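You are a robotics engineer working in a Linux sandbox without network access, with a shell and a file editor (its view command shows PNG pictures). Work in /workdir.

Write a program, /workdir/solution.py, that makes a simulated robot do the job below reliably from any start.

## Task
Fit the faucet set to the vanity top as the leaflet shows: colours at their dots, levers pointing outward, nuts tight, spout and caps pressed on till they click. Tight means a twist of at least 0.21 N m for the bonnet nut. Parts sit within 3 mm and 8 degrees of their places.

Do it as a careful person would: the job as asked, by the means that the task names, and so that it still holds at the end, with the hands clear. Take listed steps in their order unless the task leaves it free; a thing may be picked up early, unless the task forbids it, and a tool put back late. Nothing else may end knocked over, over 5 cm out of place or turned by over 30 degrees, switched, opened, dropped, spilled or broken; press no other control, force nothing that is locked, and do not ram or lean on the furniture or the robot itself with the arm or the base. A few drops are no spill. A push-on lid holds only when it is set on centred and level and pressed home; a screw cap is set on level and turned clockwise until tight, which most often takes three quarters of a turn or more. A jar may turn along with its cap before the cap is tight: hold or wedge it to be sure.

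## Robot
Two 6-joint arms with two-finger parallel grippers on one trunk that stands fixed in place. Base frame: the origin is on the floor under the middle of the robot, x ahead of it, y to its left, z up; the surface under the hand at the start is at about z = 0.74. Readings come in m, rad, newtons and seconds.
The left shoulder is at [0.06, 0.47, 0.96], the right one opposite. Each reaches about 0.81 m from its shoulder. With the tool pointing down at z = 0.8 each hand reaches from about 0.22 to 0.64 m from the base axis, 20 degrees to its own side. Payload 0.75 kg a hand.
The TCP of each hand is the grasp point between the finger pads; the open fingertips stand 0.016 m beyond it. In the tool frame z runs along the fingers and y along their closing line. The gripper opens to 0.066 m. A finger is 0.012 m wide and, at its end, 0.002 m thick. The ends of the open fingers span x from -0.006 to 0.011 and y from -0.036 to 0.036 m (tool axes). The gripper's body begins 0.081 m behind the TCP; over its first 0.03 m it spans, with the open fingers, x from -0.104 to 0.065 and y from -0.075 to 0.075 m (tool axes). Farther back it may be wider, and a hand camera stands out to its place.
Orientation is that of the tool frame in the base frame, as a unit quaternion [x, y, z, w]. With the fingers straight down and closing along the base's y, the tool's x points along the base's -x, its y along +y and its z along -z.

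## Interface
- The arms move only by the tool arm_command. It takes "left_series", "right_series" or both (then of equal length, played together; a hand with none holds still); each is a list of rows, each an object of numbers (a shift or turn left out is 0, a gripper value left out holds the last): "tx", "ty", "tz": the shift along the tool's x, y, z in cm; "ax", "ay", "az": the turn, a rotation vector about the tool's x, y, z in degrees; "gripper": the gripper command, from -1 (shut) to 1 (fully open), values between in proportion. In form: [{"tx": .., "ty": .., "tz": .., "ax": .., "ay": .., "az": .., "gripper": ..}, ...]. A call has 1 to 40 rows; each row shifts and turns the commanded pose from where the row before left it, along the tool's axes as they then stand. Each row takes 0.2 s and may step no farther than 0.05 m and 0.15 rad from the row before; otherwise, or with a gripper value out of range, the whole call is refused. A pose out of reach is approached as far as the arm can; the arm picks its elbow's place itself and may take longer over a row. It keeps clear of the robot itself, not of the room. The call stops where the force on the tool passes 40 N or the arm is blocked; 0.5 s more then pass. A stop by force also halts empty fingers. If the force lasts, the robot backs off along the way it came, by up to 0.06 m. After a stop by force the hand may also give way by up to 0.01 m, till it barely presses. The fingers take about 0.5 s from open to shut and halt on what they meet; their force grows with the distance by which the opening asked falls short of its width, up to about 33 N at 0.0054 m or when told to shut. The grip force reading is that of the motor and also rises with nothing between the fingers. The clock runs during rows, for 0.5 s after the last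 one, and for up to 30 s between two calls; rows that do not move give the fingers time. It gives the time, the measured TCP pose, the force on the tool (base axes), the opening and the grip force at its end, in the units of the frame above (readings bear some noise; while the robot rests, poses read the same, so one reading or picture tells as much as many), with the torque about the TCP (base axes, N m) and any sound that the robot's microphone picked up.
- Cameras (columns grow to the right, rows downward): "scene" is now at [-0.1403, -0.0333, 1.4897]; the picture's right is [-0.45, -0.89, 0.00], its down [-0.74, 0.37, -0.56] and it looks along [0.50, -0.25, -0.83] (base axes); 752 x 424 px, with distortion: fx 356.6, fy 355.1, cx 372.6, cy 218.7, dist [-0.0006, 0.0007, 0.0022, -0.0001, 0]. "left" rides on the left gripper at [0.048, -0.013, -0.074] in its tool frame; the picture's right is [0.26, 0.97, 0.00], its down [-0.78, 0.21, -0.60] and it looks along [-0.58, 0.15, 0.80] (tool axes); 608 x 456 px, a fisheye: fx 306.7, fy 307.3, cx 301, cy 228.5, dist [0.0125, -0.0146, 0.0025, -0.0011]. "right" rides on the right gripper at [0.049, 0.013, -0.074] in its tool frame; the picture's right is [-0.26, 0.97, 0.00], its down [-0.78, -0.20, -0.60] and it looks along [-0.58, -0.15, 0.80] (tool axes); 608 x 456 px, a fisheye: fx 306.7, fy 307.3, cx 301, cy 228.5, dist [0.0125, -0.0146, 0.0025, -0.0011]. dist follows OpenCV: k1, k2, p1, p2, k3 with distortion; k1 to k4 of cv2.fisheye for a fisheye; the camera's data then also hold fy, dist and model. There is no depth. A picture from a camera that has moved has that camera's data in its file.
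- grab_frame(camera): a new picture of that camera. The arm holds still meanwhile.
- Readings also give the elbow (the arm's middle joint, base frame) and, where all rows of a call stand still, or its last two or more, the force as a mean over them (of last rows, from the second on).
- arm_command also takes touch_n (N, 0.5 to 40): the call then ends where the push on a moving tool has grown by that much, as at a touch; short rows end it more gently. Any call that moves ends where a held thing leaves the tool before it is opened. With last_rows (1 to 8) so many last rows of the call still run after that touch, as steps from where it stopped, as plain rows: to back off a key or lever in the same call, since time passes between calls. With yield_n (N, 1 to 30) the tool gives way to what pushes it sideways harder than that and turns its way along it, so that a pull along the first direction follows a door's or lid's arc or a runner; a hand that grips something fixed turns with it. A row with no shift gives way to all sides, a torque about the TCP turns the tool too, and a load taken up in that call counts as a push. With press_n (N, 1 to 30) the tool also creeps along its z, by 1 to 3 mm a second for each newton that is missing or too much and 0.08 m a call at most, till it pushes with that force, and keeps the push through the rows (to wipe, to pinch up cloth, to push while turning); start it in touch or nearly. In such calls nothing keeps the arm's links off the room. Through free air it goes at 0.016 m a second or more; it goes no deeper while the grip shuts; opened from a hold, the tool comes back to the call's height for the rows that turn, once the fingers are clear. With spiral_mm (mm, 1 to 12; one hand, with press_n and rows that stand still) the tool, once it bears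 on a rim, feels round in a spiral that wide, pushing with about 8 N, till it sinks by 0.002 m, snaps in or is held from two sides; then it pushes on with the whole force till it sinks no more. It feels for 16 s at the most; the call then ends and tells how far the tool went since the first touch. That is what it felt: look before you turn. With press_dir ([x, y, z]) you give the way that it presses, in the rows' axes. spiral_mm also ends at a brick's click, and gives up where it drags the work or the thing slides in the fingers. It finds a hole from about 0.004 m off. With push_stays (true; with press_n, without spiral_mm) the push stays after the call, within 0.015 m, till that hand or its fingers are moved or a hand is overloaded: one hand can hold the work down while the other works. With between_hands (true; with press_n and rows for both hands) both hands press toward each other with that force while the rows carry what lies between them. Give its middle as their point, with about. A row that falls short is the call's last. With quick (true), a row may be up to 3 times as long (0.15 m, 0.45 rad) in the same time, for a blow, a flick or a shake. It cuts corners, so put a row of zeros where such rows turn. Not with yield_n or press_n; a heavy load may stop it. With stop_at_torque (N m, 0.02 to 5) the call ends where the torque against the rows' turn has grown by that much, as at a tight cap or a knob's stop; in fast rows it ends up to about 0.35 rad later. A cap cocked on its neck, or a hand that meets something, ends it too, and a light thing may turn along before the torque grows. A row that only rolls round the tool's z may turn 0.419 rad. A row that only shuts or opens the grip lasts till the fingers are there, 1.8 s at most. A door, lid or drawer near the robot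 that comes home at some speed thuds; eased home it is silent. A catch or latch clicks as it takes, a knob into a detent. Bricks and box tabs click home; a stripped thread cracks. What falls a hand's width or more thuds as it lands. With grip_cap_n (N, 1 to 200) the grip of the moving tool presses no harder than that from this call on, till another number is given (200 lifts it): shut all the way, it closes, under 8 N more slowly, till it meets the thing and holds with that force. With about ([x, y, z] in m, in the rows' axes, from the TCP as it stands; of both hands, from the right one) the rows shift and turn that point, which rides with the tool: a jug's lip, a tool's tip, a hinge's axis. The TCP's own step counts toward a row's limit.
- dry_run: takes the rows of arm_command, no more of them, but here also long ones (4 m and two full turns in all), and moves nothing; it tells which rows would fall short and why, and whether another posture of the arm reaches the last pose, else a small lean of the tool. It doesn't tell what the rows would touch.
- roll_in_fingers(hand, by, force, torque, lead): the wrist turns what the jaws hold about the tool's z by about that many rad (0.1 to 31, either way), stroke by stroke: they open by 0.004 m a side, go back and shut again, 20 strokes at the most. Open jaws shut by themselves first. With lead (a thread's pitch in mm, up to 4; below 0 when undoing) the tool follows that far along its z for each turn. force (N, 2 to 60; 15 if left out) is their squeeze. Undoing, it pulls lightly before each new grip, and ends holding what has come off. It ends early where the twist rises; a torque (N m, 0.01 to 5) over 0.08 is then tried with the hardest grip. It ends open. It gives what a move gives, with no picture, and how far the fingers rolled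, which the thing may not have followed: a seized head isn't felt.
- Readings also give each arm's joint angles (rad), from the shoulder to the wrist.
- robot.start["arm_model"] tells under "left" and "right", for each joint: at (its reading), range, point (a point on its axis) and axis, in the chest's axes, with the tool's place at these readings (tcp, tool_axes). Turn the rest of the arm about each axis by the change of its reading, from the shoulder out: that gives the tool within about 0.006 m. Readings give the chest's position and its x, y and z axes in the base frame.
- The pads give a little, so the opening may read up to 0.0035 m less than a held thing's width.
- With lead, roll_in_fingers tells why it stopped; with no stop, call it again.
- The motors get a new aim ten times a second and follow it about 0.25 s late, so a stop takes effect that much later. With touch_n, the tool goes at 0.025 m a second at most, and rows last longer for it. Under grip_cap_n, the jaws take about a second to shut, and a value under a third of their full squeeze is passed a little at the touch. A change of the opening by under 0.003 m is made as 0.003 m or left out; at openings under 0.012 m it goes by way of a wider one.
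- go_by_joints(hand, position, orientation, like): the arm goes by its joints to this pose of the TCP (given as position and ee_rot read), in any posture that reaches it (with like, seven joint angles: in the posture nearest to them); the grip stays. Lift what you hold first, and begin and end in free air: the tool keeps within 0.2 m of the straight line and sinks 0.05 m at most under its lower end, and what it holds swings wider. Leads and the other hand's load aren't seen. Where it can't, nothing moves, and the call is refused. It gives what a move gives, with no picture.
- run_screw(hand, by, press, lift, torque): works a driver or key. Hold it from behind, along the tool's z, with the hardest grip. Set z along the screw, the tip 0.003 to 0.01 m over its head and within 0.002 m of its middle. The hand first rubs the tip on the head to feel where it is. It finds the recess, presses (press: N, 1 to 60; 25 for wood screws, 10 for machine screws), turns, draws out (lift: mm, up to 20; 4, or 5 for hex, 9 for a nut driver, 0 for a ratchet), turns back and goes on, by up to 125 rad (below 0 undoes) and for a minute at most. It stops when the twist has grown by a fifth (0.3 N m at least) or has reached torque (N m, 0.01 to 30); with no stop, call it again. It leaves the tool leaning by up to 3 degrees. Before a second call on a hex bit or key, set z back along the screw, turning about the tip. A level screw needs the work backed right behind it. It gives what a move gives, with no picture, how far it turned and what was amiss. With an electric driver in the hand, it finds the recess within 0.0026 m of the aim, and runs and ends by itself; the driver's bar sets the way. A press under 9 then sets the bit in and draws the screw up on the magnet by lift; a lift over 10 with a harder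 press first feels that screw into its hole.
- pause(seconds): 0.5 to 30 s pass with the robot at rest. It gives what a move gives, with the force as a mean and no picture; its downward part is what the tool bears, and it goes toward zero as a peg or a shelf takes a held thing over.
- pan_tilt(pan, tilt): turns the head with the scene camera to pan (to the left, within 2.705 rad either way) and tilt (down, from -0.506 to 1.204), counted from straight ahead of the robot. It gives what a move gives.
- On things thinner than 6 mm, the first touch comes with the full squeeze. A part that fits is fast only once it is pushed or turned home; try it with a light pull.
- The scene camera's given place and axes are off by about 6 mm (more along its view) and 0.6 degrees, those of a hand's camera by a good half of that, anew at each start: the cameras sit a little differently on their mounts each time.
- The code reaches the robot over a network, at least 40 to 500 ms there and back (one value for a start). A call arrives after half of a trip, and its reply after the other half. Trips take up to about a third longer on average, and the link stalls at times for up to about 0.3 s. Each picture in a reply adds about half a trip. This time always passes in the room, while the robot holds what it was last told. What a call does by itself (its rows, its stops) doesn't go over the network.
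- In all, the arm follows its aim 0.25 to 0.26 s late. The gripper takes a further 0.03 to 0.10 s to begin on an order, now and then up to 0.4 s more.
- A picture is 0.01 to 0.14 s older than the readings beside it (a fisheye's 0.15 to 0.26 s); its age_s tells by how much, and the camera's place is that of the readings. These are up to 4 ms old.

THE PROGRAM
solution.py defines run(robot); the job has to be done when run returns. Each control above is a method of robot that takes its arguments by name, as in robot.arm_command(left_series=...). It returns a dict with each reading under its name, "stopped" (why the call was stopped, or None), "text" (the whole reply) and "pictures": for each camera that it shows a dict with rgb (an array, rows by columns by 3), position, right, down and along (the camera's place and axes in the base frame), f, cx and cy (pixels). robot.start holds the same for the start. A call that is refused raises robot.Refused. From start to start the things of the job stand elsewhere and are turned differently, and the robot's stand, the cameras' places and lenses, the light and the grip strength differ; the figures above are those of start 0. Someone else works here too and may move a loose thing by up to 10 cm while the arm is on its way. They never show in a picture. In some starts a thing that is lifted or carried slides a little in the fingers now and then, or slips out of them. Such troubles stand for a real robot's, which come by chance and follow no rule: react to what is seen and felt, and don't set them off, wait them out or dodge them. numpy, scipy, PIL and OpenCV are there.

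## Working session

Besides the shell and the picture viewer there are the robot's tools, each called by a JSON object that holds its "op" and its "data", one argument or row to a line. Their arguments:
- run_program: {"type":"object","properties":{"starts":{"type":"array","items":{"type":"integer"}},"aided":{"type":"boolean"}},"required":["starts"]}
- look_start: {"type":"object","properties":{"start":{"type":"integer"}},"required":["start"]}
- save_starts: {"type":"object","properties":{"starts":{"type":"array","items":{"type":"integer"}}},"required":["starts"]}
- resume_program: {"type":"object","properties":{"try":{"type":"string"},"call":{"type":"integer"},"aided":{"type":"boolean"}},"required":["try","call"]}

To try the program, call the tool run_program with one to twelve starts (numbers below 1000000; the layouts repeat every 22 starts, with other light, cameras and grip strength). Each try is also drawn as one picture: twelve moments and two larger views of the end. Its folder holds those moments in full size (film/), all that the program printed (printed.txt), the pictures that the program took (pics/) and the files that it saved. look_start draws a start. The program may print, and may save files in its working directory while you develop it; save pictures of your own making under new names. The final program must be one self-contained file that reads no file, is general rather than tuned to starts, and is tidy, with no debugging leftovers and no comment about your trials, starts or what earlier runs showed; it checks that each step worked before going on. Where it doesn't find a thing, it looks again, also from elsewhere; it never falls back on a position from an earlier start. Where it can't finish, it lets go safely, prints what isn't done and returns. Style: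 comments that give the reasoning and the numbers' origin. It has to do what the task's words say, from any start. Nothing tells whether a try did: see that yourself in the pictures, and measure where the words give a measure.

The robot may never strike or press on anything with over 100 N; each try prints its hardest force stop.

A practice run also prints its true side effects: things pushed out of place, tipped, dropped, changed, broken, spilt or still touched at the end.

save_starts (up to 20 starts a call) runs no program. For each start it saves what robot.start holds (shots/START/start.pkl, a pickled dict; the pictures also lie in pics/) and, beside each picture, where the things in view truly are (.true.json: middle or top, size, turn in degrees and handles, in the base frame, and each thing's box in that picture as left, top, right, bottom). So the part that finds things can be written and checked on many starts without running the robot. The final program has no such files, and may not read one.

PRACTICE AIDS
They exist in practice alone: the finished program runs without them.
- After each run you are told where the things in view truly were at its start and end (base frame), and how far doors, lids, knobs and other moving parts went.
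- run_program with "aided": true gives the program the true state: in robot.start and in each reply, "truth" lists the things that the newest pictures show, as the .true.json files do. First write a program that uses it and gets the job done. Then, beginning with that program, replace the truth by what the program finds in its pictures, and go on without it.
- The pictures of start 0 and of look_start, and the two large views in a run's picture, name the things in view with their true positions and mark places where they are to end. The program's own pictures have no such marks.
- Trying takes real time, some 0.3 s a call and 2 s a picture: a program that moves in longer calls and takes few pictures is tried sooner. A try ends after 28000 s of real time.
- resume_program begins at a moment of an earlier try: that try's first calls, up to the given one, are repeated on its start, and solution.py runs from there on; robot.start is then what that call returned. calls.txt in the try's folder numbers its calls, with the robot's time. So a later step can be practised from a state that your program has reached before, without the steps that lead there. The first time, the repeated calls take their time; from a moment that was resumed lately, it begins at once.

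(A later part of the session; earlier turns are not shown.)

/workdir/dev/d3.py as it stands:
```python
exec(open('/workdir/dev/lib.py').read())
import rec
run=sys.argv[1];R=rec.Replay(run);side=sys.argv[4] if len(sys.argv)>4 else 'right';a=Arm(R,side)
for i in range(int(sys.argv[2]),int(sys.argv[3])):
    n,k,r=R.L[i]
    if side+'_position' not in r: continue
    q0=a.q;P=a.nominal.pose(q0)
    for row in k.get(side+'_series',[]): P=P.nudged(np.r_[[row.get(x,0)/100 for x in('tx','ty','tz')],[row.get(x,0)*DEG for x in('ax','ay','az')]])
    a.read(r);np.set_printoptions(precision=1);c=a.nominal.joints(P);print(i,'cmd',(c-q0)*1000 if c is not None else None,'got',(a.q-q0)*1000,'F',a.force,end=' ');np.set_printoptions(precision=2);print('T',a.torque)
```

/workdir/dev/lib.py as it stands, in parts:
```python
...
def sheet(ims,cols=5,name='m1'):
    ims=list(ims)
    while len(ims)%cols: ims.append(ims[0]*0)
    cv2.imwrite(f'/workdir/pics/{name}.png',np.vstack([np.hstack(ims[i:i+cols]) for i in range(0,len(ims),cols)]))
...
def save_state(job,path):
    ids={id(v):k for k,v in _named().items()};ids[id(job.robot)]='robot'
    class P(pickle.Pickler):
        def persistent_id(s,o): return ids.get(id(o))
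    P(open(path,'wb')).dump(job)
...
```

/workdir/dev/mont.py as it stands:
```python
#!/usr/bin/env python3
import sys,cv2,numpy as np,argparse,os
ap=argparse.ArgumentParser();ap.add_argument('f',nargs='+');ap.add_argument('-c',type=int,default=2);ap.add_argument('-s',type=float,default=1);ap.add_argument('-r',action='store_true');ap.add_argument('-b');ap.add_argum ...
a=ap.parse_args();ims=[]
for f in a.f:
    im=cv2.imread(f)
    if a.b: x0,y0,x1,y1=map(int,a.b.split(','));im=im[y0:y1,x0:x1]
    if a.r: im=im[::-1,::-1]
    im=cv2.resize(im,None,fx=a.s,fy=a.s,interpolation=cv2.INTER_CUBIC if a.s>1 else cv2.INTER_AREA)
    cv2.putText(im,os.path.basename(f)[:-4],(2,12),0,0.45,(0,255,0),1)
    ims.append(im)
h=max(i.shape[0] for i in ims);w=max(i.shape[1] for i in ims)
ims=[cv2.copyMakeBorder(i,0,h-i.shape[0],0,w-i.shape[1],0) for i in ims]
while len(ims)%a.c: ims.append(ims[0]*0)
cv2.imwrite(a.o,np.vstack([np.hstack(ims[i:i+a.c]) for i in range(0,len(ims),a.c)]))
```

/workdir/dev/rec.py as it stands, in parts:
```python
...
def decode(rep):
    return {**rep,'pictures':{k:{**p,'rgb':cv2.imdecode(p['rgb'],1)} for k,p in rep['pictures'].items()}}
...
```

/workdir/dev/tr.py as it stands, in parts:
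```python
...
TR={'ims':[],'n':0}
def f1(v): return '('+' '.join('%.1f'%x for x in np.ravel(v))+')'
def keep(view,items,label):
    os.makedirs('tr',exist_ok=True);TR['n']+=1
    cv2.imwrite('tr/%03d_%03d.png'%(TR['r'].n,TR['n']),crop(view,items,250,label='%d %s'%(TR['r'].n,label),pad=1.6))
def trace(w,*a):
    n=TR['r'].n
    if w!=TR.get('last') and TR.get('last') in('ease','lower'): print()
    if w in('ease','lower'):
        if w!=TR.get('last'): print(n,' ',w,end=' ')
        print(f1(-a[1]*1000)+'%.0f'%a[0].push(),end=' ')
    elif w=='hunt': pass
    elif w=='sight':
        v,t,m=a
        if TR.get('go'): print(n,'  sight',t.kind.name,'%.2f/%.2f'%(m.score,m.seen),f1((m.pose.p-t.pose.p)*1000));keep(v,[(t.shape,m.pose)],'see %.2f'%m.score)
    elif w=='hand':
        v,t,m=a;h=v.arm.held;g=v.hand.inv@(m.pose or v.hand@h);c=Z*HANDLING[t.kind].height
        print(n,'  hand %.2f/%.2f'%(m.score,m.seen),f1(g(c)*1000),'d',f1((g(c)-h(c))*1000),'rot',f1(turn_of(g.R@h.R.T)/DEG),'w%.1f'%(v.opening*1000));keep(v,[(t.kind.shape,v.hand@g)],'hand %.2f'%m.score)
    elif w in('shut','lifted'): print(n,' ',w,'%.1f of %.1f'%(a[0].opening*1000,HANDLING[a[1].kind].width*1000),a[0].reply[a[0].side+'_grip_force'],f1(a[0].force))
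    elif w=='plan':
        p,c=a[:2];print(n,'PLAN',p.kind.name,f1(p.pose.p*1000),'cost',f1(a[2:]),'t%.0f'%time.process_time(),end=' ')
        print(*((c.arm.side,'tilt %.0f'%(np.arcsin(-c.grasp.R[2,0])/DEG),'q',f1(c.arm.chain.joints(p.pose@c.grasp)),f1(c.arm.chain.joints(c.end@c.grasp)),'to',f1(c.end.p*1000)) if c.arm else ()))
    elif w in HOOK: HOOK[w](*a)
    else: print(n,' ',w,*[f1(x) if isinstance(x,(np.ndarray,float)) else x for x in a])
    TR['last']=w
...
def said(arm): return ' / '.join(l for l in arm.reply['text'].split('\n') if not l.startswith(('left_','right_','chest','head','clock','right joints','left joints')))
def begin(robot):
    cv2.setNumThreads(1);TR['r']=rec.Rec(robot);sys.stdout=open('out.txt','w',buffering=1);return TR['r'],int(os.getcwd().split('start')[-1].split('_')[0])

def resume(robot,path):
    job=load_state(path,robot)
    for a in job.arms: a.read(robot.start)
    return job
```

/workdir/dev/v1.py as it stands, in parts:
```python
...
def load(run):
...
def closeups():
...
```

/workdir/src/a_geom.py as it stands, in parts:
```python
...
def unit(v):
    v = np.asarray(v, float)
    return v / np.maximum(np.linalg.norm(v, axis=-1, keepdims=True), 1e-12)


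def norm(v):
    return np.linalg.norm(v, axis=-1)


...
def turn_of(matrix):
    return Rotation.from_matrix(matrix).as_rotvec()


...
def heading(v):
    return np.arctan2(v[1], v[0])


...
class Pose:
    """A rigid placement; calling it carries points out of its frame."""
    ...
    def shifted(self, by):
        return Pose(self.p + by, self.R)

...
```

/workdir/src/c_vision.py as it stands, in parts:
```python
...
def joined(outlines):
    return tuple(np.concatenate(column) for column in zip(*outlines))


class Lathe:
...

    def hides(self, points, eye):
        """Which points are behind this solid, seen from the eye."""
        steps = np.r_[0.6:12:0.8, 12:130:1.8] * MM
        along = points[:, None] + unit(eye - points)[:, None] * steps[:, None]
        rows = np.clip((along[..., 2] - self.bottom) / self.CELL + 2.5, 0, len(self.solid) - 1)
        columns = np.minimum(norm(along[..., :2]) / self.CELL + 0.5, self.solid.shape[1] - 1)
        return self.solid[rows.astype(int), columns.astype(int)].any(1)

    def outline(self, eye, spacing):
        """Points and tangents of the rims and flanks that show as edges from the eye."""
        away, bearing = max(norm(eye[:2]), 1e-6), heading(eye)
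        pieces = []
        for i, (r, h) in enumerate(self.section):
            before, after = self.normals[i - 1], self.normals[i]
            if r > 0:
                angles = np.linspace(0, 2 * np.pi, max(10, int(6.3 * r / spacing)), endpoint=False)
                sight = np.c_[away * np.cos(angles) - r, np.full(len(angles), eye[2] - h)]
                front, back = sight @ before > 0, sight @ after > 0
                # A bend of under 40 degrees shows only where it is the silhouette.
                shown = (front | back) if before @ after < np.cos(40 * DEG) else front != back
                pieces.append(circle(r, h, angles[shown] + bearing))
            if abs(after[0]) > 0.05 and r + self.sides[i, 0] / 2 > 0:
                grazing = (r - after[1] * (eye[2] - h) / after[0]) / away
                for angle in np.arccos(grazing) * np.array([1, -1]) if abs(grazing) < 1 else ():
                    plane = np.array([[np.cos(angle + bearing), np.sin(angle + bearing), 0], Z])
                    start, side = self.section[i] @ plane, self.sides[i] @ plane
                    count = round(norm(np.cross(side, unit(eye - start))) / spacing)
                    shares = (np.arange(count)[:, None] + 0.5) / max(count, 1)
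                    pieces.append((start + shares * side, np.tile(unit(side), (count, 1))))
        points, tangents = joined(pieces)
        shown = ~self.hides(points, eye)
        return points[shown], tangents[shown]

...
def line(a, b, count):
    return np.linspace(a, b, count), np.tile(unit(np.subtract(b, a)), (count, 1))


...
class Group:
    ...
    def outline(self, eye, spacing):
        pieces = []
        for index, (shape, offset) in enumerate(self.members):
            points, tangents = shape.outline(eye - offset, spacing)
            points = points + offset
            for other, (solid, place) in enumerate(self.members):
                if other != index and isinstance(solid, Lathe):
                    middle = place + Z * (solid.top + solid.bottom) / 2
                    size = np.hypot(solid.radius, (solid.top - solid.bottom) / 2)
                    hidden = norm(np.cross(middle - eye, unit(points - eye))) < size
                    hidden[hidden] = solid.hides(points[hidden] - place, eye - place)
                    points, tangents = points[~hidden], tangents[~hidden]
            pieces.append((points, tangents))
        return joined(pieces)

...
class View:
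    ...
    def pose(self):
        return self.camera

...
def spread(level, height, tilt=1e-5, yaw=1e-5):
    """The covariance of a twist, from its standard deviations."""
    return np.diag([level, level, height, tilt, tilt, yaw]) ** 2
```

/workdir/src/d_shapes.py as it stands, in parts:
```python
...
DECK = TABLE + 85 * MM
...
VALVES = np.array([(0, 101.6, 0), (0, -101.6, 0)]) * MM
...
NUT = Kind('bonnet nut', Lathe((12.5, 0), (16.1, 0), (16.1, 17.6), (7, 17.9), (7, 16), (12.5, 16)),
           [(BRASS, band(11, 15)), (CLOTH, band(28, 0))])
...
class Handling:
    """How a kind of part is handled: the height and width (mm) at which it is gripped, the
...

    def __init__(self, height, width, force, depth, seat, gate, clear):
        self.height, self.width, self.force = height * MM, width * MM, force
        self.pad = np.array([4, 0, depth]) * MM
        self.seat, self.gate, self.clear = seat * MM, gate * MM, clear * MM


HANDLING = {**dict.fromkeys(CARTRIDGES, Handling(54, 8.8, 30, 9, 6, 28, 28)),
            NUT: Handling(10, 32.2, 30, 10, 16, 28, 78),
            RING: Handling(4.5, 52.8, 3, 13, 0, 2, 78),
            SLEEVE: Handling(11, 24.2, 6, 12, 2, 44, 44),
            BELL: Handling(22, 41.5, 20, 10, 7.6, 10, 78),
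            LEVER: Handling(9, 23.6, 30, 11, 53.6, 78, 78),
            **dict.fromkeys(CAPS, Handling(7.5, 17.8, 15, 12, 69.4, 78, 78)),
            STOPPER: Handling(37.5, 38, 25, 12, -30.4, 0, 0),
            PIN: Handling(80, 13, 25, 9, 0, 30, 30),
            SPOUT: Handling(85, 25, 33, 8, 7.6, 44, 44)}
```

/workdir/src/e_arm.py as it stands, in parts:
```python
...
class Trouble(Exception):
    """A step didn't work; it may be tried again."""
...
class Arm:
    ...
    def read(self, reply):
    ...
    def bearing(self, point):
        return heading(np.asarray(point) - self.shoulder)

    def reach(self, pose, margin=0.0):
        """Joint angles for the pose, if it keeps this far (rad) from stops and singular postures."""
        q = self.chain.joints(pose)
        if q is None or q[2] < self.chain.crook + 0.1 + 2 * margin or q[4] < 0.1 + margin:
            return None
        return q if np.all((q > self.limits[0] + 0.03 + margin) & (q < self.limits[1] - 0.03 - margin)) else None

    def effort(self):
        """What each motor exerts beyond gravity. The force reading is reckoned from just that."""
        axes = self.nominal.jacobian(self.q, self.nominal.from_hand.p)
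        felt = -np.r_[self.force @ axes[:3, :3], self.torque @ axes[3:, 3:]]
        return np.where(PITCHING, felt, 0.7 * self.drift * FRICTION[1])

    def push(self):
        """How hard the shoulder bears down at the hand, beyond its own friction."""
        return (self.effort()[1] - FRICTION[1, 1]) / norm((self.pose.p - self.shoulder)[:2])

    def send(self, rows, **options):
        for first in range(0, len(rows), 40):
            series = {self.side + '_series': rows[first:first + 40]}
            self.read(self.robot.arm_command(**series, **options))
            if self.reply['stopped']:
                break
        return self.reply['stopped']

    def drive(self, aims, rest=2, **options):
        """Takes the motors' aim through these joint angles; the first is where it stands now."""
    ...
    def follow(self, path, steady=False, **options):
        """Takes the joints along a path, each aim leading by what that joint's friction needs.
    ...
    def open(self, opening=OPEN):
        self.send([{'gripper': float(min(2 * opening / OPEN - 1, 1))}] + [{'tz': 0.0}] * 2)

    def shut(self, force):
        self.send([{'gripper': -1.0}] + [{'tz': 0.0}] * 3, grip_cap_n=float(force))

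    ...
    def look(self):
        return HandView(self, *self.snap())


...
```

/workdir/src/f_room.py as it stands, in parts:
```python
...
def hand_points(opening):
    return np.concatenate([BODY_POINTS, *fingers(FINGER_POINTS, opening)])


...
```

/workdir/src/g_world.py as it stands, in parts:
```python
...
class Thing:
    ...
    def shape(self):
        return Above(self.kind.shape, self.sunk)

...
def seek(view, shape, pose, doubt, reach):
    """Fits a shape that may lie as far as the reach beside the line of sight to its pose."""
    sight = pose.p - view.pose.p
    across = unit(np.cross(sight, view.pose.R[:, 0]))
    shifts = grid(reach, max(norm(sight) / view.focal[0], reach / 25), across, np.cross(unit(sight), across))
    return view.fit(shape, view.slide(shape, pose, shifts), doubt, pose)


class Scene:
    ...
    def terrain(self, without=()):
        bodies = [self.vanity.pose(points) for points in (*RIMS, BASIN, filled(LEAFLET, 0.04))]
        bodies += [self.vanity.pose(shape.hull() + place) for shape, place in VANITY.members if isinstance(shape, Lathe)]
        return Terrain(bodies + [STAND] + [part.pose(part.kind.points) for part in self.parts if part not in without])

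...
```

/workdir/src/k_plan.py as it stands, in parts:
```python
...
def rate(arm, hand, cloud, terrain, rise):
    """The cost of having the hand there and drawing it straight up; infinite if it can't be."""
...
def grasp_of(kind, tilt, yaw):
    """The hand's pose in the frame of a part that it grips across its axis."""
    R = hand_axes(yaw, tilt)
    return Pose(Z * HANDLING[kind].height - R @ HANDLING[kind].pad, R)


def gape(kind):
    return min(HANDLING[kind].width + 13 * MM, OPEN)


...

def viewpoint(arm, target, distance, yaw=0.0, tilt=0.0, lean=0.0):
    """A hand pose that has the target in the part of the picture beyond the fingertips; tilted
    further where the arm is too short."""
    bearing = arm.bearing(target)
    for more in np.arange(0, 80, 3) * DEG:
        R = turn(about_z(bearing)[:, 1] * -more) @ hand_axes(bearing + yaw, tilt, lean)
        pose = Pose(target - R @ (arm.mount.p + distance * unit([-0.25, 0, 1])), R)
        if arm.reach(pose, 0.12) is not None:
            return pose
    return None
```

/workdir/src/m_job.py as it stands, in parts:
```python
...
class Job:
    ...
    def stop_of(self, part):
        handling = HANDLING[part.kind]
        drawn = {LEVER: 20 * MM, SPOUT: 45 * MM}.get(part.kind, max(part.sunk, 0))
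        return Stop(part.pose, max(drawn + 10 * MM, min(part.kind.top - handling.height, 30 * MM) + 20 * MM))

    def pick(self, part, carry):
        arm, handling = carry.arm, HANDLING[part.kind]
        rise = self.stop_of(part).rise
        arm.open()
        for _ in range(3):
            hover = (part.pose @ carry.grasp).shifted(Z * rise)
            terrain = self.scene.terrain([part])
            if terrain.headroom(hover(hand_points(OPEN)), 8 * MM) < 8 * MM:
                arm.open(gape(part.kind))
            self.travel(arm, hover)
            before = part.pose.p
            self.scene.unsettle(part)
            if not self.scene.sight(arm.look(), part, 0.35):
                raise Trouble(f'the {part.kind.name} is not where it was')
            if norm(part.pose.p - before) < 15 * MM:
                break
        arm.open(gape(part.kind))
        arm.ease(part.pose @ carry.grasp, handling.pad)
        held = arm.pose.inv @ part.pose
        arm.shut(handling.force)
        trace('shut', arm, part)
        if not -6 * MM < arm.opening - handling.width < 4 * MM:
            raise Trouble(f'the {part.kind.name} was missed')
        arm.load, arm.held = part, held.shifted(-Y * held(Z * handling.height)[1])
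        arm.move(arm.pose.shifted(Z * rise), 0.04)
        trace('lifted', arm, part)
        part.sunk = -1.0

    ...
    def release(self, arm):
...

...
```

{"op": "run_program", "data": {
  "starts": [12,18]
}}

```text
start 12: the program ran to its end; ended at 240 s after 121 calls; force stops 0; side effects: none; picture: runs/012_start12/film.png
truly, at the start (base frame, m): red-banded cartridge middle [0.565, -0.164, 0.782], turned -81.0 degrees; handle bell middle [0.446, 0.003, 0.763], turned -108.0 degrees; faucet lever middle [0.477, -0.632, 0.766], turned -86.0 degrees; blue-banded cartridge middle [0.547, -0.045, 0.782], turned -81.0 degrees; handle bell middle [0.38, -0.724, 0.763], turned -94.0 degrees; faucet lever middle [0.557, -0.627, 0.766], turned -86.0 degrees; base ring middle [0.372, -0.09, 0.744], turned -59.0 degrees; base ring middle [0.259, -0.59, 0.744], turned -69.0 degrees; base ring middle [0.33, 0.017, 0.744], turned -67.0 degrees; seal sleeve middle [0.255, -0.048, 0.749], turned -120.0 degrees; lift pin middle [0.556, -0.105, 0.79], turned -81.0 degrees; drain stopper middle [0.425, -0.826, 0.762], turned -75.0 degrees; bonnet nut middle [0.46, -0.103, 0.749], turned -67.0 degrees; red index cap middle [0.249, -0.686, 0.747], turned -78.0 degrees; bonnet nut middle [0.36, -0.633, 0.749], turned -100.0 degrees; blue index cap middle [0.392, 0.117, 0.747], turned -88.0 degrees
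truly, at the end (base frame, m): red-banded cartridge middle [0.478, -0.248, 0.867], turned 132.0 degrees; handle bell middle [0.446, 0.003, 0.763], turned -108.0 degrees; faucet lever middle [0.477, -0.632, 0.766], turned -86.0 degrees; blue-banded cartridge middle [0.479, -0.452, 0.867], turned -105.0 degrees; handle bell middle [0.38, -0.724, 0.763], turned -94.0 degrees; faucet lever middle [0.557, -0.627, 0.766], turned -86.0 degrees; base ring middle [0.372, -0.09, 0.744], turned -59.0 degrees; base ring middle [0.33, 0.017, 0.744], turned -67.0 degrees; seal sleeve middle [0.255, -0.048, 0.749], turned -120.0 degrees; lift pin middle [0.556, -0.105, 0.79], turned -81.0 degrees; drain stopper middle [0.425, -0.826, 0.762], turned -75.0 degrees; bonnet nut middle [0.478, -0.248, 0.858], turned 46.0 degrees; red index cap middle [0.249, -0.686, 0.747], turned -78.0 degrees; bonnet nut middle [0.36, -0.633, 0.749], turned -100.0 degrees; blue index cap middle [0.392, 0.117, 0.747], turned -88.0 degrees; faucet spout middle [0.525, -0.729, 0.829], turned -86.0 degrees

start 18: the program ran to its end; ended at 262 s after 145 calls; force stops 0; side effects: none; picture: runs/012_start18/film.png
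truly, at the start (base frame, m): red-banded cartridge middle [0.532, -0.11, 0.782], turned -76.0 degrees; handle bell middle [0.411, 0.004, 0.763], turned -67.0 degrees; faucet lever middle [0.525, -0.682, 0.766], turned -116.0 degrees; blue-banded cartridge middle [0.503, 0.006, 0.782], turned -76.0 degrees; handle bell middle [0.361, -0.726, 0.763], turned -85.0 degrees; base ring middle [0.313, -0.096, 0.744], turned -105.0 degrees; base ring middle [0.278, -0.61, 0.744], turned -81.0 degrees; base ring middle [0.287, 0.05, 0.744], turned -102.0 degrees; seal sleeve middle [0.262, -0.033, 0.749], turned -75.0 degrees; lift pin middle [0.518, -0.052, 0.79], turned -76.0 degrees; drain stopper middle [0.337, -0.814, 0.762], turned -119.0 degrees; bonnet nut middle [0.423, -0.108, 0.749], turned -110.0 degrees; red index cap middle [0.255, -0.767, 0.747], turned -67.0 degrees; blue index cap middle [0.382, 0.068, 0.747], turned -95.0 degrees; faucet spout middle [0.519, -0.79, 0.829], turned -116.0 degrees; drilled block middle [0.518, -0.052, 0.754], turned -76.0 degrees
truly, at the end (base frame, m): red-banded cartridge middle [0.532, -0.11, 0.782], turned -76.0 degrees; handle bell middle [0.411, 0.004, 0.763], turned -67.0 degrees; faucet lever middle [0.525, -0.682, 0.765], turned -116.0 degrees; blue-banded cartridge middle [0.503, 0.006, 0.782], turned -76.0 degrees; handle bell middle [0.361, -0.726, 0.763], turned -85.0 degrees; faucet lever middle [0.596, -0.716, 0.765], turned -117.0 degrees; base ring middle [0.479, -0.35, 0.829], turned 180.0 degrees; base ring middle [0.278, -0.61, 0.744], turned -81.0 degrees; base ring middle [0.287, 0.05, 0.744], turned -102.0 degrees; seal sleeve middle [0.479, -0.35, 0.839], turned -119.0 degrees; lift pin middle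 [0.517, -0.35, 0.869], turned -105.0 degrees; drain stopper middle [0.337, -0.814, 0.762], turned -119.0 degrees; bonnet nut middle [0.423, -0.108, 0.749], turned -110.0 degrees; blue index cap middle [0.382, 0.068, 0.747], turned -95.0 degrees; faucet spout middle [0.576, -0.809, 0.771], turned -101.0 degrees; peg board middle [0.543, -0.735, 0.766], turned -116.0 degrees
```

```bash
cd /workdir; cat runs/012_start12/out.txt runs/012_start18/out.txt; python3 dev/mont.py -c 6 -s 0.85 runs/012_start1[28]/tr/*.png
```

```text
19 parts [ 0.47 -0.35  0.83]
33 PLAN red cartridge (560.0 -167.8 745.9) cost (0.7 0.7) t11 right tilt -8 q (0.6 0.9 1.0 -0.1 1.1 -2.4) (0.5 0.6 1.3 0.0 1.4 -0.0) to (472.9 -252.0 831.0)
37   sight red cartridge 0.60/1.00 (-0.2 0.8 -0.0)
40   ease (0.8 1.2 10.5)1 (-0.0 1.0 7.5)2 (-1.5 -1.3 -0.8)1 
43   shut 11.3 of 8.8 25.9 (-5.3 -3.7 2.6)
44   lifted 11.3 of 8.8 26.3 (11.9 7.7 -5.2)
46   hand 0.61/0.65 (5.2 0.3 6.0) d (-0.2 0.3 -2.3) rot (1.4 1.0 0.2) w11.3
48   ease (-0.8 -0.6 4.3)-9 (-0.4 0.2 1.9)1 (-0.1 0.5 -1.0)1 
50   lower (-0.1 0.5 24.0)1 (-0.2 0.3 19.4)1 (-0.1 0.3 13.8)1 (-0.6 0.4 7.9)1 (-1.1 0.0 3.0)1 (-0.4 0.4 1.4)2 (-0.1 0.4 1.0)8 
  done 0.60 (1.0 0.8 -2.3) (0.1 -0.2)
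61 PLAN blue cartridge (544.8 -49.2 746.0) cost (0.7 0.7) t12 right tilt 24 q (0.8 1.0 0.9 -0.2 0.8 0.5) (0.0 0.1 2.1 0.0 0.5 0.1) to (471.5 -455.2 831.0)
64   sight blue cartridge 0.58/1.00 (0.5 0.1 -0.6)
66   ease (2.0 1.1 14.8)2 (-0.3 -0.3 8.7)2 (-0.4 -0.1 5.1)1 (-0.4 -0.0 -0.0)2 
70   shut 11.3 of 8.8 25.8 (-0.5 -0.3 4.0)
71   lifted 11.3 of 8.8 25.8 (3.5 3.6 -7.5)
73   hand 0.67/0.72 (3.2 -0.5 7.1) d (-0.4 -0.5 -2.0) rot (-1.2 1.7 0.5) w11.3
75   ease (-0.1 0.5 8.8)0 (0.4 -0.5 5.4)0 (-0.6 -0.0 0.6)1 
77   lower (-0.6 -0.0 25.6)1 (-0.6 0.1 20.6)0 (-0.2 0.1 15.6)0 (-0.5 0.0 11.3)0 (-0.6 -0.2 5.7)1 (-0.6 -0.1 1.2)0 (0.7 -0.3 0.2)3 (2.0 -0.2 -0.0)5 
  done 0.58 (1.8 0.1 -1.5) (0.1 -0.2)
89 PLAN bonnet nut (456.1 -105.7 739.8) cost (0.4 0.4) t13 right tilt -8 q (0.8 1.0 1.0 -0.1 1.3 -0.7) (0.5 0.6 1.3 0.0 1.3 -0.0) to (472.9 -252.0 841.0)
92   sight bonnet nut 0.73/1.00 (-0.3 0.1 0.3)
95   ease (2.0 1.6 12.6)2 (-1.2 -0.9 6.3)1 (0.4 1.0 4.2)2 (0.1 0.8 0.2)2 
99   shut 30.6 of 32.2 26.0 (-11.5 -11.6 4.3)
100   lifted 30.6 of 32.2 26.3 (5.4 5.7 -7.3)
102   hand 0.72/0.81 (4.6 -0.4 10.6) d (-0.1 -0.4 0.2) rot (-1.6 2.7 -0.2) w30.6
103   ease (-0.9 -0.4 8.8)-9 (-0.3 -0.1 5.7)1 (-0.4 0.2 1.8)1 (-0.3 0.3 0.4)1 
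106   lower (-0.3 0.3 65.4)1 (-0.3 0.4 60.9)1 (-0.3 0.3 54.9)1 (0.2 -1.1 49.1)0 (-0.3 -0.6 44.9)1 (-0.1 -0.0 39.0)1 (-0.1 -0.1 34.8)1 (1.0 0.8 29.5)2 (1.1 0.8 24.0)1 (-0.2 0.0 18.2)1 (-0.1 0.2 14.4)1 (-0.1 0.3 10.0)1 (0.3 -0.1 7.2)8 
ROLL fingers rolled: 3.229 / strokes: 6 / stopped: the arm has no room for the strokes (0.4 -0.7 7.4) [0.09 0.23 0.05]
Traceback (most recent call last):
  File "solution.py", line 20, in run
    for step in STEPS[:4] if st==12 else [STEPS[i] for i in (6,7,15,16)]: job.fit(*step)
                                                                          ~~~~~~~^^^^^^^
  File "/workdir/src/m_job.py", line 188, in fit
    arm.move(arm.pose.shifted(Z * 30 * MM))
    ~~~~~~~~^^^^^^^^^^^^^^^^^^^^^^^^^^^^^^^
  File "/workdir/src/e_arm.py", line 195, in move
    return self.follow(self.line(self.pose, goal, speed), **options)
                       ~~~~~~~~~^^^^^^^^^^^^^^^^^^^^^^^^
  File "/workdir/src/e_arm.py", line 185, in line
    raise Trouble(f'the {self.side} hand cannot reach')
<run_path>.Trouble: the right hand cannot reach
19 parts [ 0.48 -0.35  0.82]
33 PLAN base ring (313.6 -95.5 740.2) cost (0.3 0.3) t11 right tilt -8 q (1.0 0.7 1.5 -0.1 1.0 -0.5) (0.3 0.6 1.5 -0.0 1.2 0.0) to (479.3 -350.1 825.0)
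36   sight base ring 0.67/1.00 (-0.3 0.0 1.2)
38   ease (1.8 0.8 13.2)2 (1.7 0.8 9.9)1 (1.7 2.6 8.6)2 (-0.7 -1.5 3.0)1 (0.4 -0.1 -0.1)1 
43   shut 51.2 of 52.8 3.7 (-2.6 -3.6 2.9)
44   lifted 51.2 of 52.8 3.0 (2.0 3.9 -7.0)
46   hand 0.71/0.92 (5.5 -0.0 13.4) d (1.6 -0.0 0.5) rot (-0.8 -0.6 -0.1) w51.2
47   ease (-1.1 1.3 10.6)-0 (-0.1 0.5 7.0)1 (-1.2 0.0 3.6)1 (0.3 -0.5 -0.3)2 
50   lower (0.3 -0.5 80.7)2 (0.1 0.1 76.0)1 (0.4 0.3 70.8)1 (0.1 0.0 64.7)2 (-0.2 0.0 59.9)1 (-0.1 -0.1 54.6)1 (0.0 -0.0 49.3)1 (0.5 0.2 44.5)2 (-0.5 -0.1 38.8)1 (-0.4 0.1 32.7)2 (-0.0 -0.0 29.7)1 (-0.3 0.0 24.2)1 (-0.4 0.1 19.6)1 (-0.2 0.3 14.2)2 (0.1 0.1 9.2)2 (0.3 0.2 3.7)2 (0.6 0.1 0.3)2 (0.9 0.1 -1.0)5 
  done 0.65 (0.8 0.0 0.4) (-2.1 0.6)
72 PLAN seal sleeve (262.2 -32.2 739.9) cost (0.2 0.2) t12 right tilt 0 q (1.2 0.7 1.4 -0.1 1.0 0.1) (0.3 0.5 1.7 -0.0 1.0 0.0) to (479.3 -350.1 827.0)
75   sight seal sleeve 0.83/1.00 (0.5 0.7 -0.9)
77   ease (1.5 1.2 14.7)1 (0.4 0.5 11.1)1 (1.3 -0.4 7.4)2 (1.4 -0.1 3.6)2 (0.8 0.0 -0.1)2 
82   shut 22.9 of 24.2 7.7 (-1.7 -3.7 3.2)
83   lifted 22.9 of 24.2 8.2 (1.1 2.0 -7.7)
85   hand 0.78/0.76 (6.1 -0.2 12.1) d (1.6 -0.2 0.2) rot (0.3 -0.1 -0.0) w22.9
86   ease (-0.3 1.2 11.6)1 (1.0 1.6 8.2)1 (1.0 0.3 4.8)1 (0.5 0.2 0.8)2 
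89   lower (0.5 0.2 45.8)2 (1.0 -0.9 40.9)2 (0.2 -0.6 35.5)1 (1.0 -0.6 31.4)2 (0.7 -0.7 26.3)1 (0.3 -0.9 21.9)1 (0.6 -0.3 15.7)1 (0.6 -0.1 10.7)2 (0.8 -0.3 6.2)2 (1.4 -0.3 1.7)3 (1.9 -0.3 0.9)8 
  done 0.52 (1.4 -0.1 2.4) (3.0 -1.3)
104 PLAN lift pin (519.5 -51.4 746.1) cost (0.6 0.6) t12 right tilt 16 q (0.7 0.9 0.8 -0.0 1.1 -0.0) (0.3 0.3 1.7 -0.0 0.9 0.0) to (518.3 -350.1 825.0)
107   sight lift pin 0.75/1.00 (-0.4 0.2 -0.5)
110   ease (-0.6 0.8 10.2)1 (-0.9 -1.0 5.3)1 (1.4 0.4 3.8)1 (0.1 -0.4 -1.1)1 
114   shut 11.8 of 13.0 20.0 (-8.3 -8.2 2.4)
115   lifted 11.8 of 13.0 19.7 (5.8 5.2 -6.3)
117   hand 0.82/0.68 (4.2 -0.0 7.7) d (0.7 -0.0 -0.3) rot (-0.0 -0.8 0.0) w11.8
118   ease (-1.1 0.9 13.4)-0 (-1.3 0.4 8.6)1 (0.2 0.4 4.8)1 (0.1 0.2 0.5)1 
121   lower (0.1 0.2 33.5)1 (0.6 0.2 29.6)1 (-0.5 -0.1 22.9)1 (-0.5 -0.2 18.5)1 (-0.3 0.4 13.6)1 (-0.4 0.4 8.6)1 (-0.4 0.4 4.5)1 (0.1 0.6 -0.5)2 (1.9 0.9 -0.5)5 
  done 0.57 (0.4 0.1 -0.3) (0.1 -0.0)
134 PLAN spout (556.1 -809.2 757.6) cost (0.4 0.4) t14 right tilt 16 q (-0.6 0.8 1.0 0.0 1.1 -0.2) (0.3 0.2 1.8 -0.2 0.9 0.4) to (479.3 -350.1 832.6)
137   sight spout 0.36/0.89 (0.8 0.4 0.3)
140   ease (0.8 -0.5 13.1)2 (1.0 -0.9 9.6)1 (-0.0 -0.5 5.0)1 (-1.0 0.4 -0.2)0 
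144   shut 28.5 of 25.0 32.5 (-1.1 0.7 4.3)
Traceback (most recent call last):
  File "solution.py", line 20, in run
    for step in STEPS[:4] if st==12 else [STEPS[i] for i in (6,7,15,16)]: job.fit(*step)
                                                                          ~~~~~~~^^^^^^^
  File "/workdir/src/m_job.py", line 183, in fit
    end = self.fetch(part, seat, handling.clear - handling.seat)
  File "/workdir/src/m_job.py", line 169, in fetch
    self.pick(part, carry)
    ~~~~~~~~~^^^^^^^^^^^^^
  File "/workdir/src/m_job.py", line 107, in pick
    arm.move(arm.pose.shifted(Z * rise), 0.04)
    ~~~~~~~~^^^^^^^^^^^^^^^^^^^^^^^^^^^^^^^^^^
  File "/workdir/src/e_arm.py", line 195, in move
    return self.follow(self.line(self.pose, goal, speed), **options)
           ~~~~~~~~~~~^^^^^^^^^^^^^^^^^^^^^^^^^^^^^^^^^^^^^^^^^^^^^^
  File "/workdir/src/e_arm.py", line 177, in follow
    return self.drive(aims, **options)
           ~~~~~~~~~~^^^^^^^^^^^^^^^^^
  File "/workdir/src/e_arm.py", line 163, in drive
    raise Trouble(f'the {self.side} hand was stopped: {stopped}')
<run_path>.Trouble: the right hand was stopped: stopped in row 9 (right hand): the held thing left the tool; the commanded pose is now the measured one
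```

View /workdir/pics/m1.png

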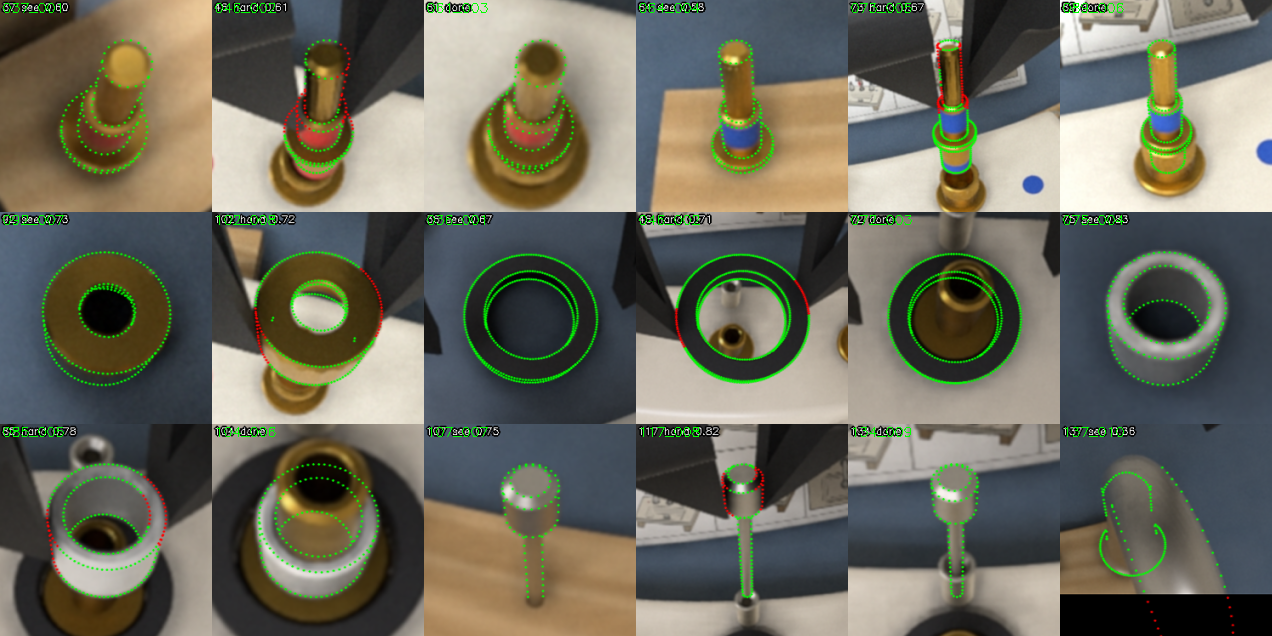

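```bash
cd /workdir; ls runs/012_start18/film runs/012_start18/*.pkl runs/012_start12/*.pkl; python3 dev/d3.py 012_start18 142 146; cat > dev/d4.py <<'E'
exec(open('/workdir/dev/v1.py').read())
O=closeups();print({k:len(v) for k,v in O.items()})
ims=[]
for v,p in O['spout']:
    ims.append(cv2.resize(v.raw[::-1,::-1,::-1],None,fx=.7,fy=.7))
ims.append(cv2.resize(cv2.imread('runs/012_start18/pics/137_right.png')[::-1,::-1],None,fx=.7,fy=.7))
sheet(ims,3)
E
python3 dev/d4.py
```

```text
runs/012_start12/done_61.pkl
runs/012_start12/done_89.pkl
runs/012_start12/down_118.pkl
runs/012_start12/down_56.pkl
runs/012_start12/down_84.pkl
runs/012_start12/rec.pkl
runs/012_start18/done_104.pkl
runs/012_start18/done_134.pkl
runs/012_start18/done_72.pkl
runs/012_start18/down_129.pkl
runs/012_start18/down_67.pkl
runs/012_start18/down_99.pkl
runs/012_start18/rec.pkl

runs/012_start18/film:
00_0s.png
01_18s.png
02_39s.png
03_58s.png
04_79s.png
05_96s.png
06_116s.png
07_138s.png
08_162s.png
09_193s.png
10_229s.png
11_262s.png
142 cmd [  1.8  -2.3  16.    3.6 -11.2   2.1] got [-1215.4   648.2  -414.     -1.2  -502.2  -799.4] F [ 2.5 -1.4  3.6] T [0.16 0.25 0.  ]
143 cmd [-0.   4.5  5.2  1.7 -8.8  0. ] got [-2.1  8.5  0.1  8.   1.8 -3.3] F [-9.9  7.4  0.7] T [-0.15  0.04 -0.04]
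144 cmd [ 0. -0.  0. -0.  0.  0.] got [-0.7  0.   1.5  1.3 -4.9 -1.4] F [-1.1  0.7  4.3] T [ 0.03 -0.14  0.04]
145 cmd [   0.1  -77.3 -106.6   -4.6  145.2    9.7] got [ -1.2 -49.8 -93.9  -5.  138.2   6.2] F [ 4.3 -2.5 -7.8] T [-0.02 -0.09 -0.04]
{'lever': 14, 'spout': 14, 'stopper': 8, 'bell': 8, 'red index': 8, 'blue-banded': 8, 'pin': 8, 'sleeve': 8, 'nut': 8, 'ring': 8}[ WARN:0@9.188] global loadsave.cpp:275 findDecoder imread_('runs/012_start18/pics/137_right.png'): can't open/read file: check file path/integrity
Traceback (most recent call last):
  File "/workdir/dev/d4.py", line 6, in <module>
    ims.append(cv2.resize(cv2.imread('runs/012_start18/pics/137_right.png')[::-1,::-1],None,fx=.7,fy=.7))
                          ~~~~~~~~~~~~~~~~~~~~~~~~~~~~~~~~~~~~~~~~~~~~~~~~~^^^^^^^^^^^
TypeError: 'NoneType' object is not subscriptable
```

View /workdir/pics/m1.png

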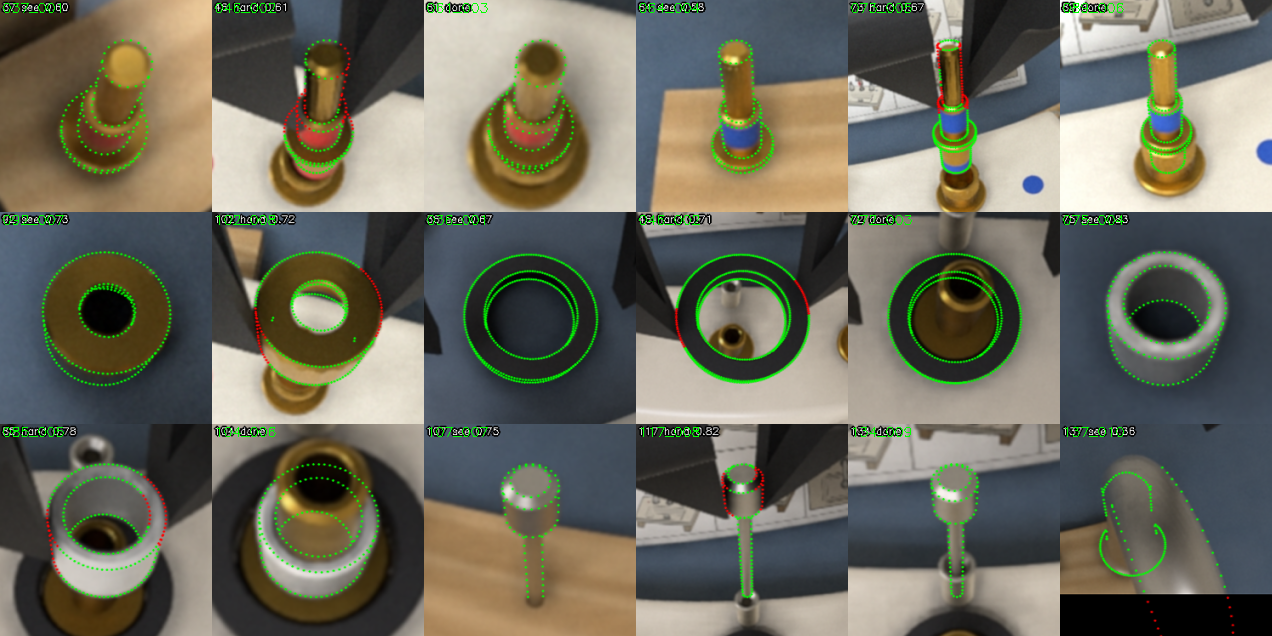

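```bash
cd /workdir; ls runs/012_start18/pics | wc -l; cat > dev/d4.py <<'E'
exec(open('/workdir/dev/v1.py').read())
O=closeups()
ims=[]
for v,p in O['spout'][:14:2]:
    ims.append(cv2.resize(v.raw[::-1,::-1,::-1],None,fx=.7,fy=.7))
ims.append(cv2.resize(rec.decode(rec.load('012_start18')[137][2])['pictures']['right']['rgb'][::-1,::-1,::-1],None,fx=.7,fy=.7))
f=cv2.imread('runs/012_start18/film.png');ims.append(cv2.resize(f[600:,690:1230][::-1,::-1],ims[0].shape[1::-1]))
sheet(ims,3)
E
python3 dev/d4.py
```

```text
56
```

View /workdir/pics/m1.png

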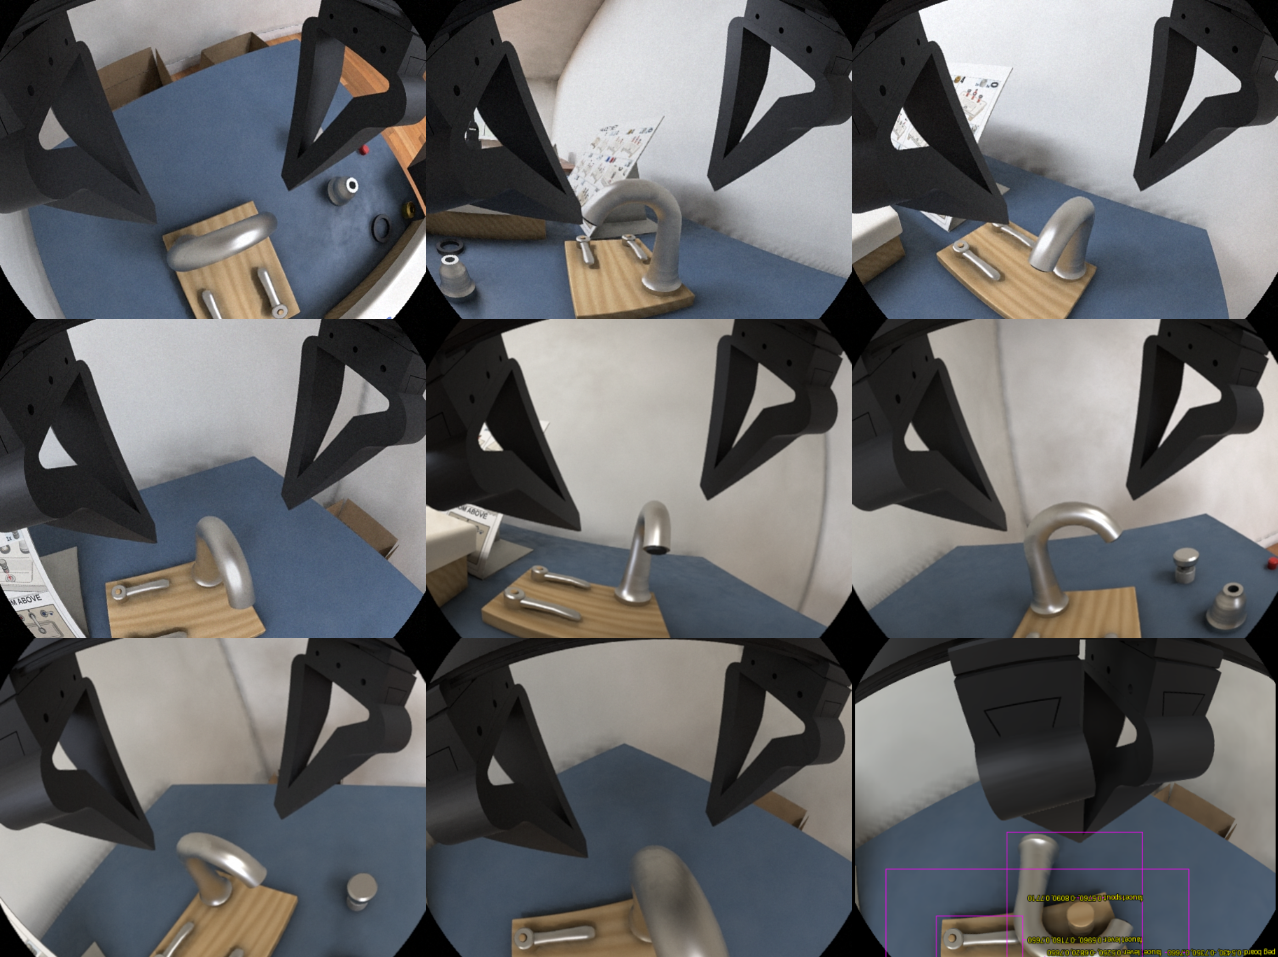

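```bash
cd /workdir; python3 - <<'E'
p='src/c_vision.py';s=open(p).read()
s=s.replace('''        steps = np.r_[0.6:12:0.8, 12:130:1.8] * MM
        along = points[:, None] + unit(eye - points)[:, None] * steps[:, None]
''','''        size = np.hypot(self.radius, (self.top - self.bottom) / 2) + MM
        hidden = norm(np.cross(Z * (self.top + self.bottom) / 2 - eye, unit(points - eye))) < size
        steps = np.r_[0.6:12:0.8, 12:130:1.8] * MM
        along = points[hidden, None] + unit(eye - points[hidden])[:, None] * steps[:, None]
''').replace('''        return self.solid[rows.astype(int), columns.astype(int)].any(1)
''','''        hidden[hidden] = self.solid[rows.astype(int), columns.astype(int)].any(1)
        return hidden
''')
s=s.replace('''    def outline(self, eye, spacing):
        stations = self.stations(2 * spacing)
''','''    def hides(self, points, eye):
        stations = self.stations(3 * MM)
        rays, middle = unit(points - eye), stations[:, :3] - eye
        along = rays @ middle.T
        inside = (stations[:, 3] - 0.5 * MM) ** 2 - (norm(middle) ** 2 - along ** 2)
        return ((inside > 0) & (along - np.sqrt(abs(inside)) < norm(points - eye)[:, None])).any(1)

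    def outline(self, eye, spacing):
        stations = self.stations(2 * spacing)
''')
a=s.index("                if other != index and isinstance(solid, Lathe):");b=s.index("            pieces.append((points, tangents))\n        return joined(pieces)")
s=s[:a]+'''                if other != index and hasattr(solid, 'hides'):
                    shown = ~solid.hides(points - place, eye - place)
                    points, tangents = points[shown], tangents[shown]
'''+s[b:]
open(p,'w').write(s)
p='src/d_shapes.py';s=open(p).read()
s=s.replace("seat, gate, clear):\n        self.height, self.width, self.force = height * MM, width * MM, force","seat, gate, clear, aside=0.0):\n        self.grip, self.width, self.force = np.array([aside, 0, height]) * MM, width * MM, force")
s=s.replace("Handling(54, 8.8, 30, 9, 6, 28, 28)","Handling(38.5, 13, 30, 10, 6, 28, 28)")
s=s.replace("Handling(10, 32.2, 30, 10, 16, 28, 78)","Handling(9, 32.2, 30, 8, 23.5, 35, 79)")
s=s.replace("Handling(11, 24.2, 6, 12, 2, 44, 44)","Handling(11, 24.2, 6, 12, 4.5, 44, 44)")
s=s.replace("12, -30.4, 0, 0)","12, -27, 0, 0)")
s=s.replace("Handling(85, 25, 33, 8, 7.6, 44, 44)","Handling(109, 24, 33, 2, 7.6, 44, 44, aside=8.3)")
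open(p,'w').write(s)
for p in ('src/k_plan.py','src/m_job.py','dev/tr.py'):
    s=open(p).read()
    s=s.replace("Z * HANDLING[kind].height","HANDLING[kind].grip").replace("Z * handling.height","handling.grip").replace("handling.height","handling.grip[2]").replace("Z*HANDLING[t.kind].height","HANDLING[t.kind].grip")
    open(p,'w').write(s)
p='src/k_plan.py';s=open(p).read()
s=s.replace('''def viewpoint(''','''def plan_strokes(arm, nut, terrain):
    """The hand's poses, relative to the nut's foot, through the longest clockwise stroke round
    it. The farther away the nut is, the more the hand has to be tilted."""
    cloud, best, merit = hand_points(gape(NUT)), [], 0
    for tilt in np.arange(0, 40, 4) * DEG:
        stroke = []
        for yaw in arm.bearing(nut) + np.arange(100, -101, -5) * DEG:
            grasp = grasp_of(NUT, tilt, yaw) @ Pose(X * 3 * MM)   # the nut nearer the wrist's axis
            stroke = stroke + [grasp] if rate(arm, grasp.shifted(nut), cloud, terrain, 10 * MM) < 1.2 else []
            if len(stroke) / (1 + 8 * tilt) > merit:
                best, merit = stroke, len(stroke) / (1 + 8 * tilt)
    if len(best) < 5:
        raise Trouble('the hand has no room to turn the nut')
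    return best


def viewpoint(''')
open(p,'w').write(s)
E
cat > solution.py <<'E'
exec(open('/workdir/dev/lib.py').read());exec(open('/workdir/dev/tr.py').read())
def run(robot):
    robot,st=begin(robot)
    try:
        job=resume(robot,'/workdir/runs/012_start12/down_118.pkl');TR['go']=1
        a=job.right;part=a.load;nut=job.scene.vanity.pose(VALVES[0]+Z*.0235)
        job.release(a)
        S=plan_strokes(a,nut,job.scene.terrain([part]));print(len(S),S[0].axis)
        for k in range(8):
            yaw=np.argmin([norm(turn_of(g.R@a.pose.R.T)) for g in S])
            a.follow(a.line(a.pose,S[yaw].shifted(nut),.05)+[a.reach(g.shifted(nut)) for g in S[:yaw][::-1]])
            a.shut(10);held=a.pose.inv(nut);print(robot.n,'stroke',k,a.opening,a.push())
            for i in range(0,len(S),5):
                s=a.follow([a.reach(g.shifted(nut-Z*.002)) for g in S[i:i+5]],stop_at_torque=0.2)
                print('   yaw %.0f'%(heading(-a.pose.R[:,0])/DEG),f1((a.pose(held)-nut)*1000),'push %.1f'%a.push(),a.torque,said(a))
                if s: break
            nut[2]=a.pose(held)[2];save_state(job,'s_%d.pkl'%robot.n)
            if s: break
            a.drive([a.q + GIVE * a.effort(), a.q]);a.open(gape(NUT));v=a.look();m=seek(v,NUT.shape,Pose(nut),spread(.002,.004,.05),.005);print(m.score,(m.pose.p[2]-DECK)*1000);keep(v,[(NUT.shape,m.pose)],'')
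        a.shut(33)
        for i in range(12):
            a.send([{'az':.7},{'tz':0},{'tz':0}]);print('   yaw %.1f'%(heading(-a.pose.R[:,0])/DEG),a.torque,said(a))
    except Exception: traceback.print_exc(file=sys.stdout)
E
```

```text
(no output)
```

{"op": "resume_program", "data": {
  "try": "012_start12",
  "call": 118
}}

```text
start 12: the program ran to its end; ended at 439 s after 110 calls; force stops 0; side effects: fs nut0 is still touched; picture: runs/013_start12/film.png
truly, at the start (base frame, m): red-banded cartridge middle [0.565, -0.164, 0.782], turned -81.0 degrees; handle bell middle [0.446, 0.003, 0.763], turned -108.0 degrees; faucet lever middle [0.477, -0.632, 0.766], turned -86.0 degrees; blue-banded cartridge middle [0.547, -0.045, 0.782], turned -81.0 degrees; handle bell middle [0.38, -0.724, 0.763], turned -94.0 degrees; faucet lever middle [0.557, -0.627, 0.766], turned -86.0 degrees; base ring middle [0.372, -0.09, 0.744], turned -59.0 degrees; base ring middle [0.259, -0.59, 0.744], turned -69.0 degrees; base ring middle [0.33, 0.017, 0.744], turned -67.0 degrees; seal sleeve middle [0.255, -0.048, 0.749], turned -120.0 degrees; lift pin middle [0.556, -0.105, 0.79], turned -81.0 degrees; drain stopper middle [0.425, -0.826, 0.762], turned -75.0 degrees; bonnet nut middle [0.46, -0.103, 0.749], turned -67.0 degrees; red index cap middle [0.249, -0.686, 0.747], turned -78.0 degrees; bonnet nut middle [0.36, -0.633, 0.749], turned -100.0 degrees; blue index cap middle [0.392, 0.117, 0.747], turned -88.0 degrees
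truly, at the end (base frame, m): red-banded cartridge middle [0.479, -0.248, 0.867], turned 131.0 degrees; handle bell middle [0.446, 0.003, 0.763], turned -108.0 degrees; faucet lever middle [0.477, -0.632, 0.766], turned -86.0 degrees; blue-banded cartridge middle [0.479, -0.452, 0.867], turned -105.0 degrees; handle bell middle [0.38, -0.724, 0.763], turned -94.0 degrees; faucet lever middle [0.557, -0.627, 0.766], turned -86.0 degrees; base ring middle [0.372, -0.09, 0.744], turned -59.0 degrees; base ring middle [0.33, 0.017, 0.744], turned -67.0 degrees; seal sleeve middle [0.255, -0.048, 0.749], turned -120.0 degrees; lift pin middle [0.556, -0.105, 0.79], turned -81.0 degrees; drain stopper middle [0.425, -0.826, 0.762], turned -75.0 degrees; bonnet nut middle [0.478, -0.248, 0.853], turned 125.0 degrees; red index cap middle [0.249, -0.686, 0.747], turned -78.0 degrees; bonnet nut middle [0.36, -0.633, 0.749], turned -100.0 degrees; blue index cap middle [0.392, 0.117, 0.747], turned -88.0 degrees; faucet spout middle [0.525, -0.729, 0.829], turned -86.0 degrees
```

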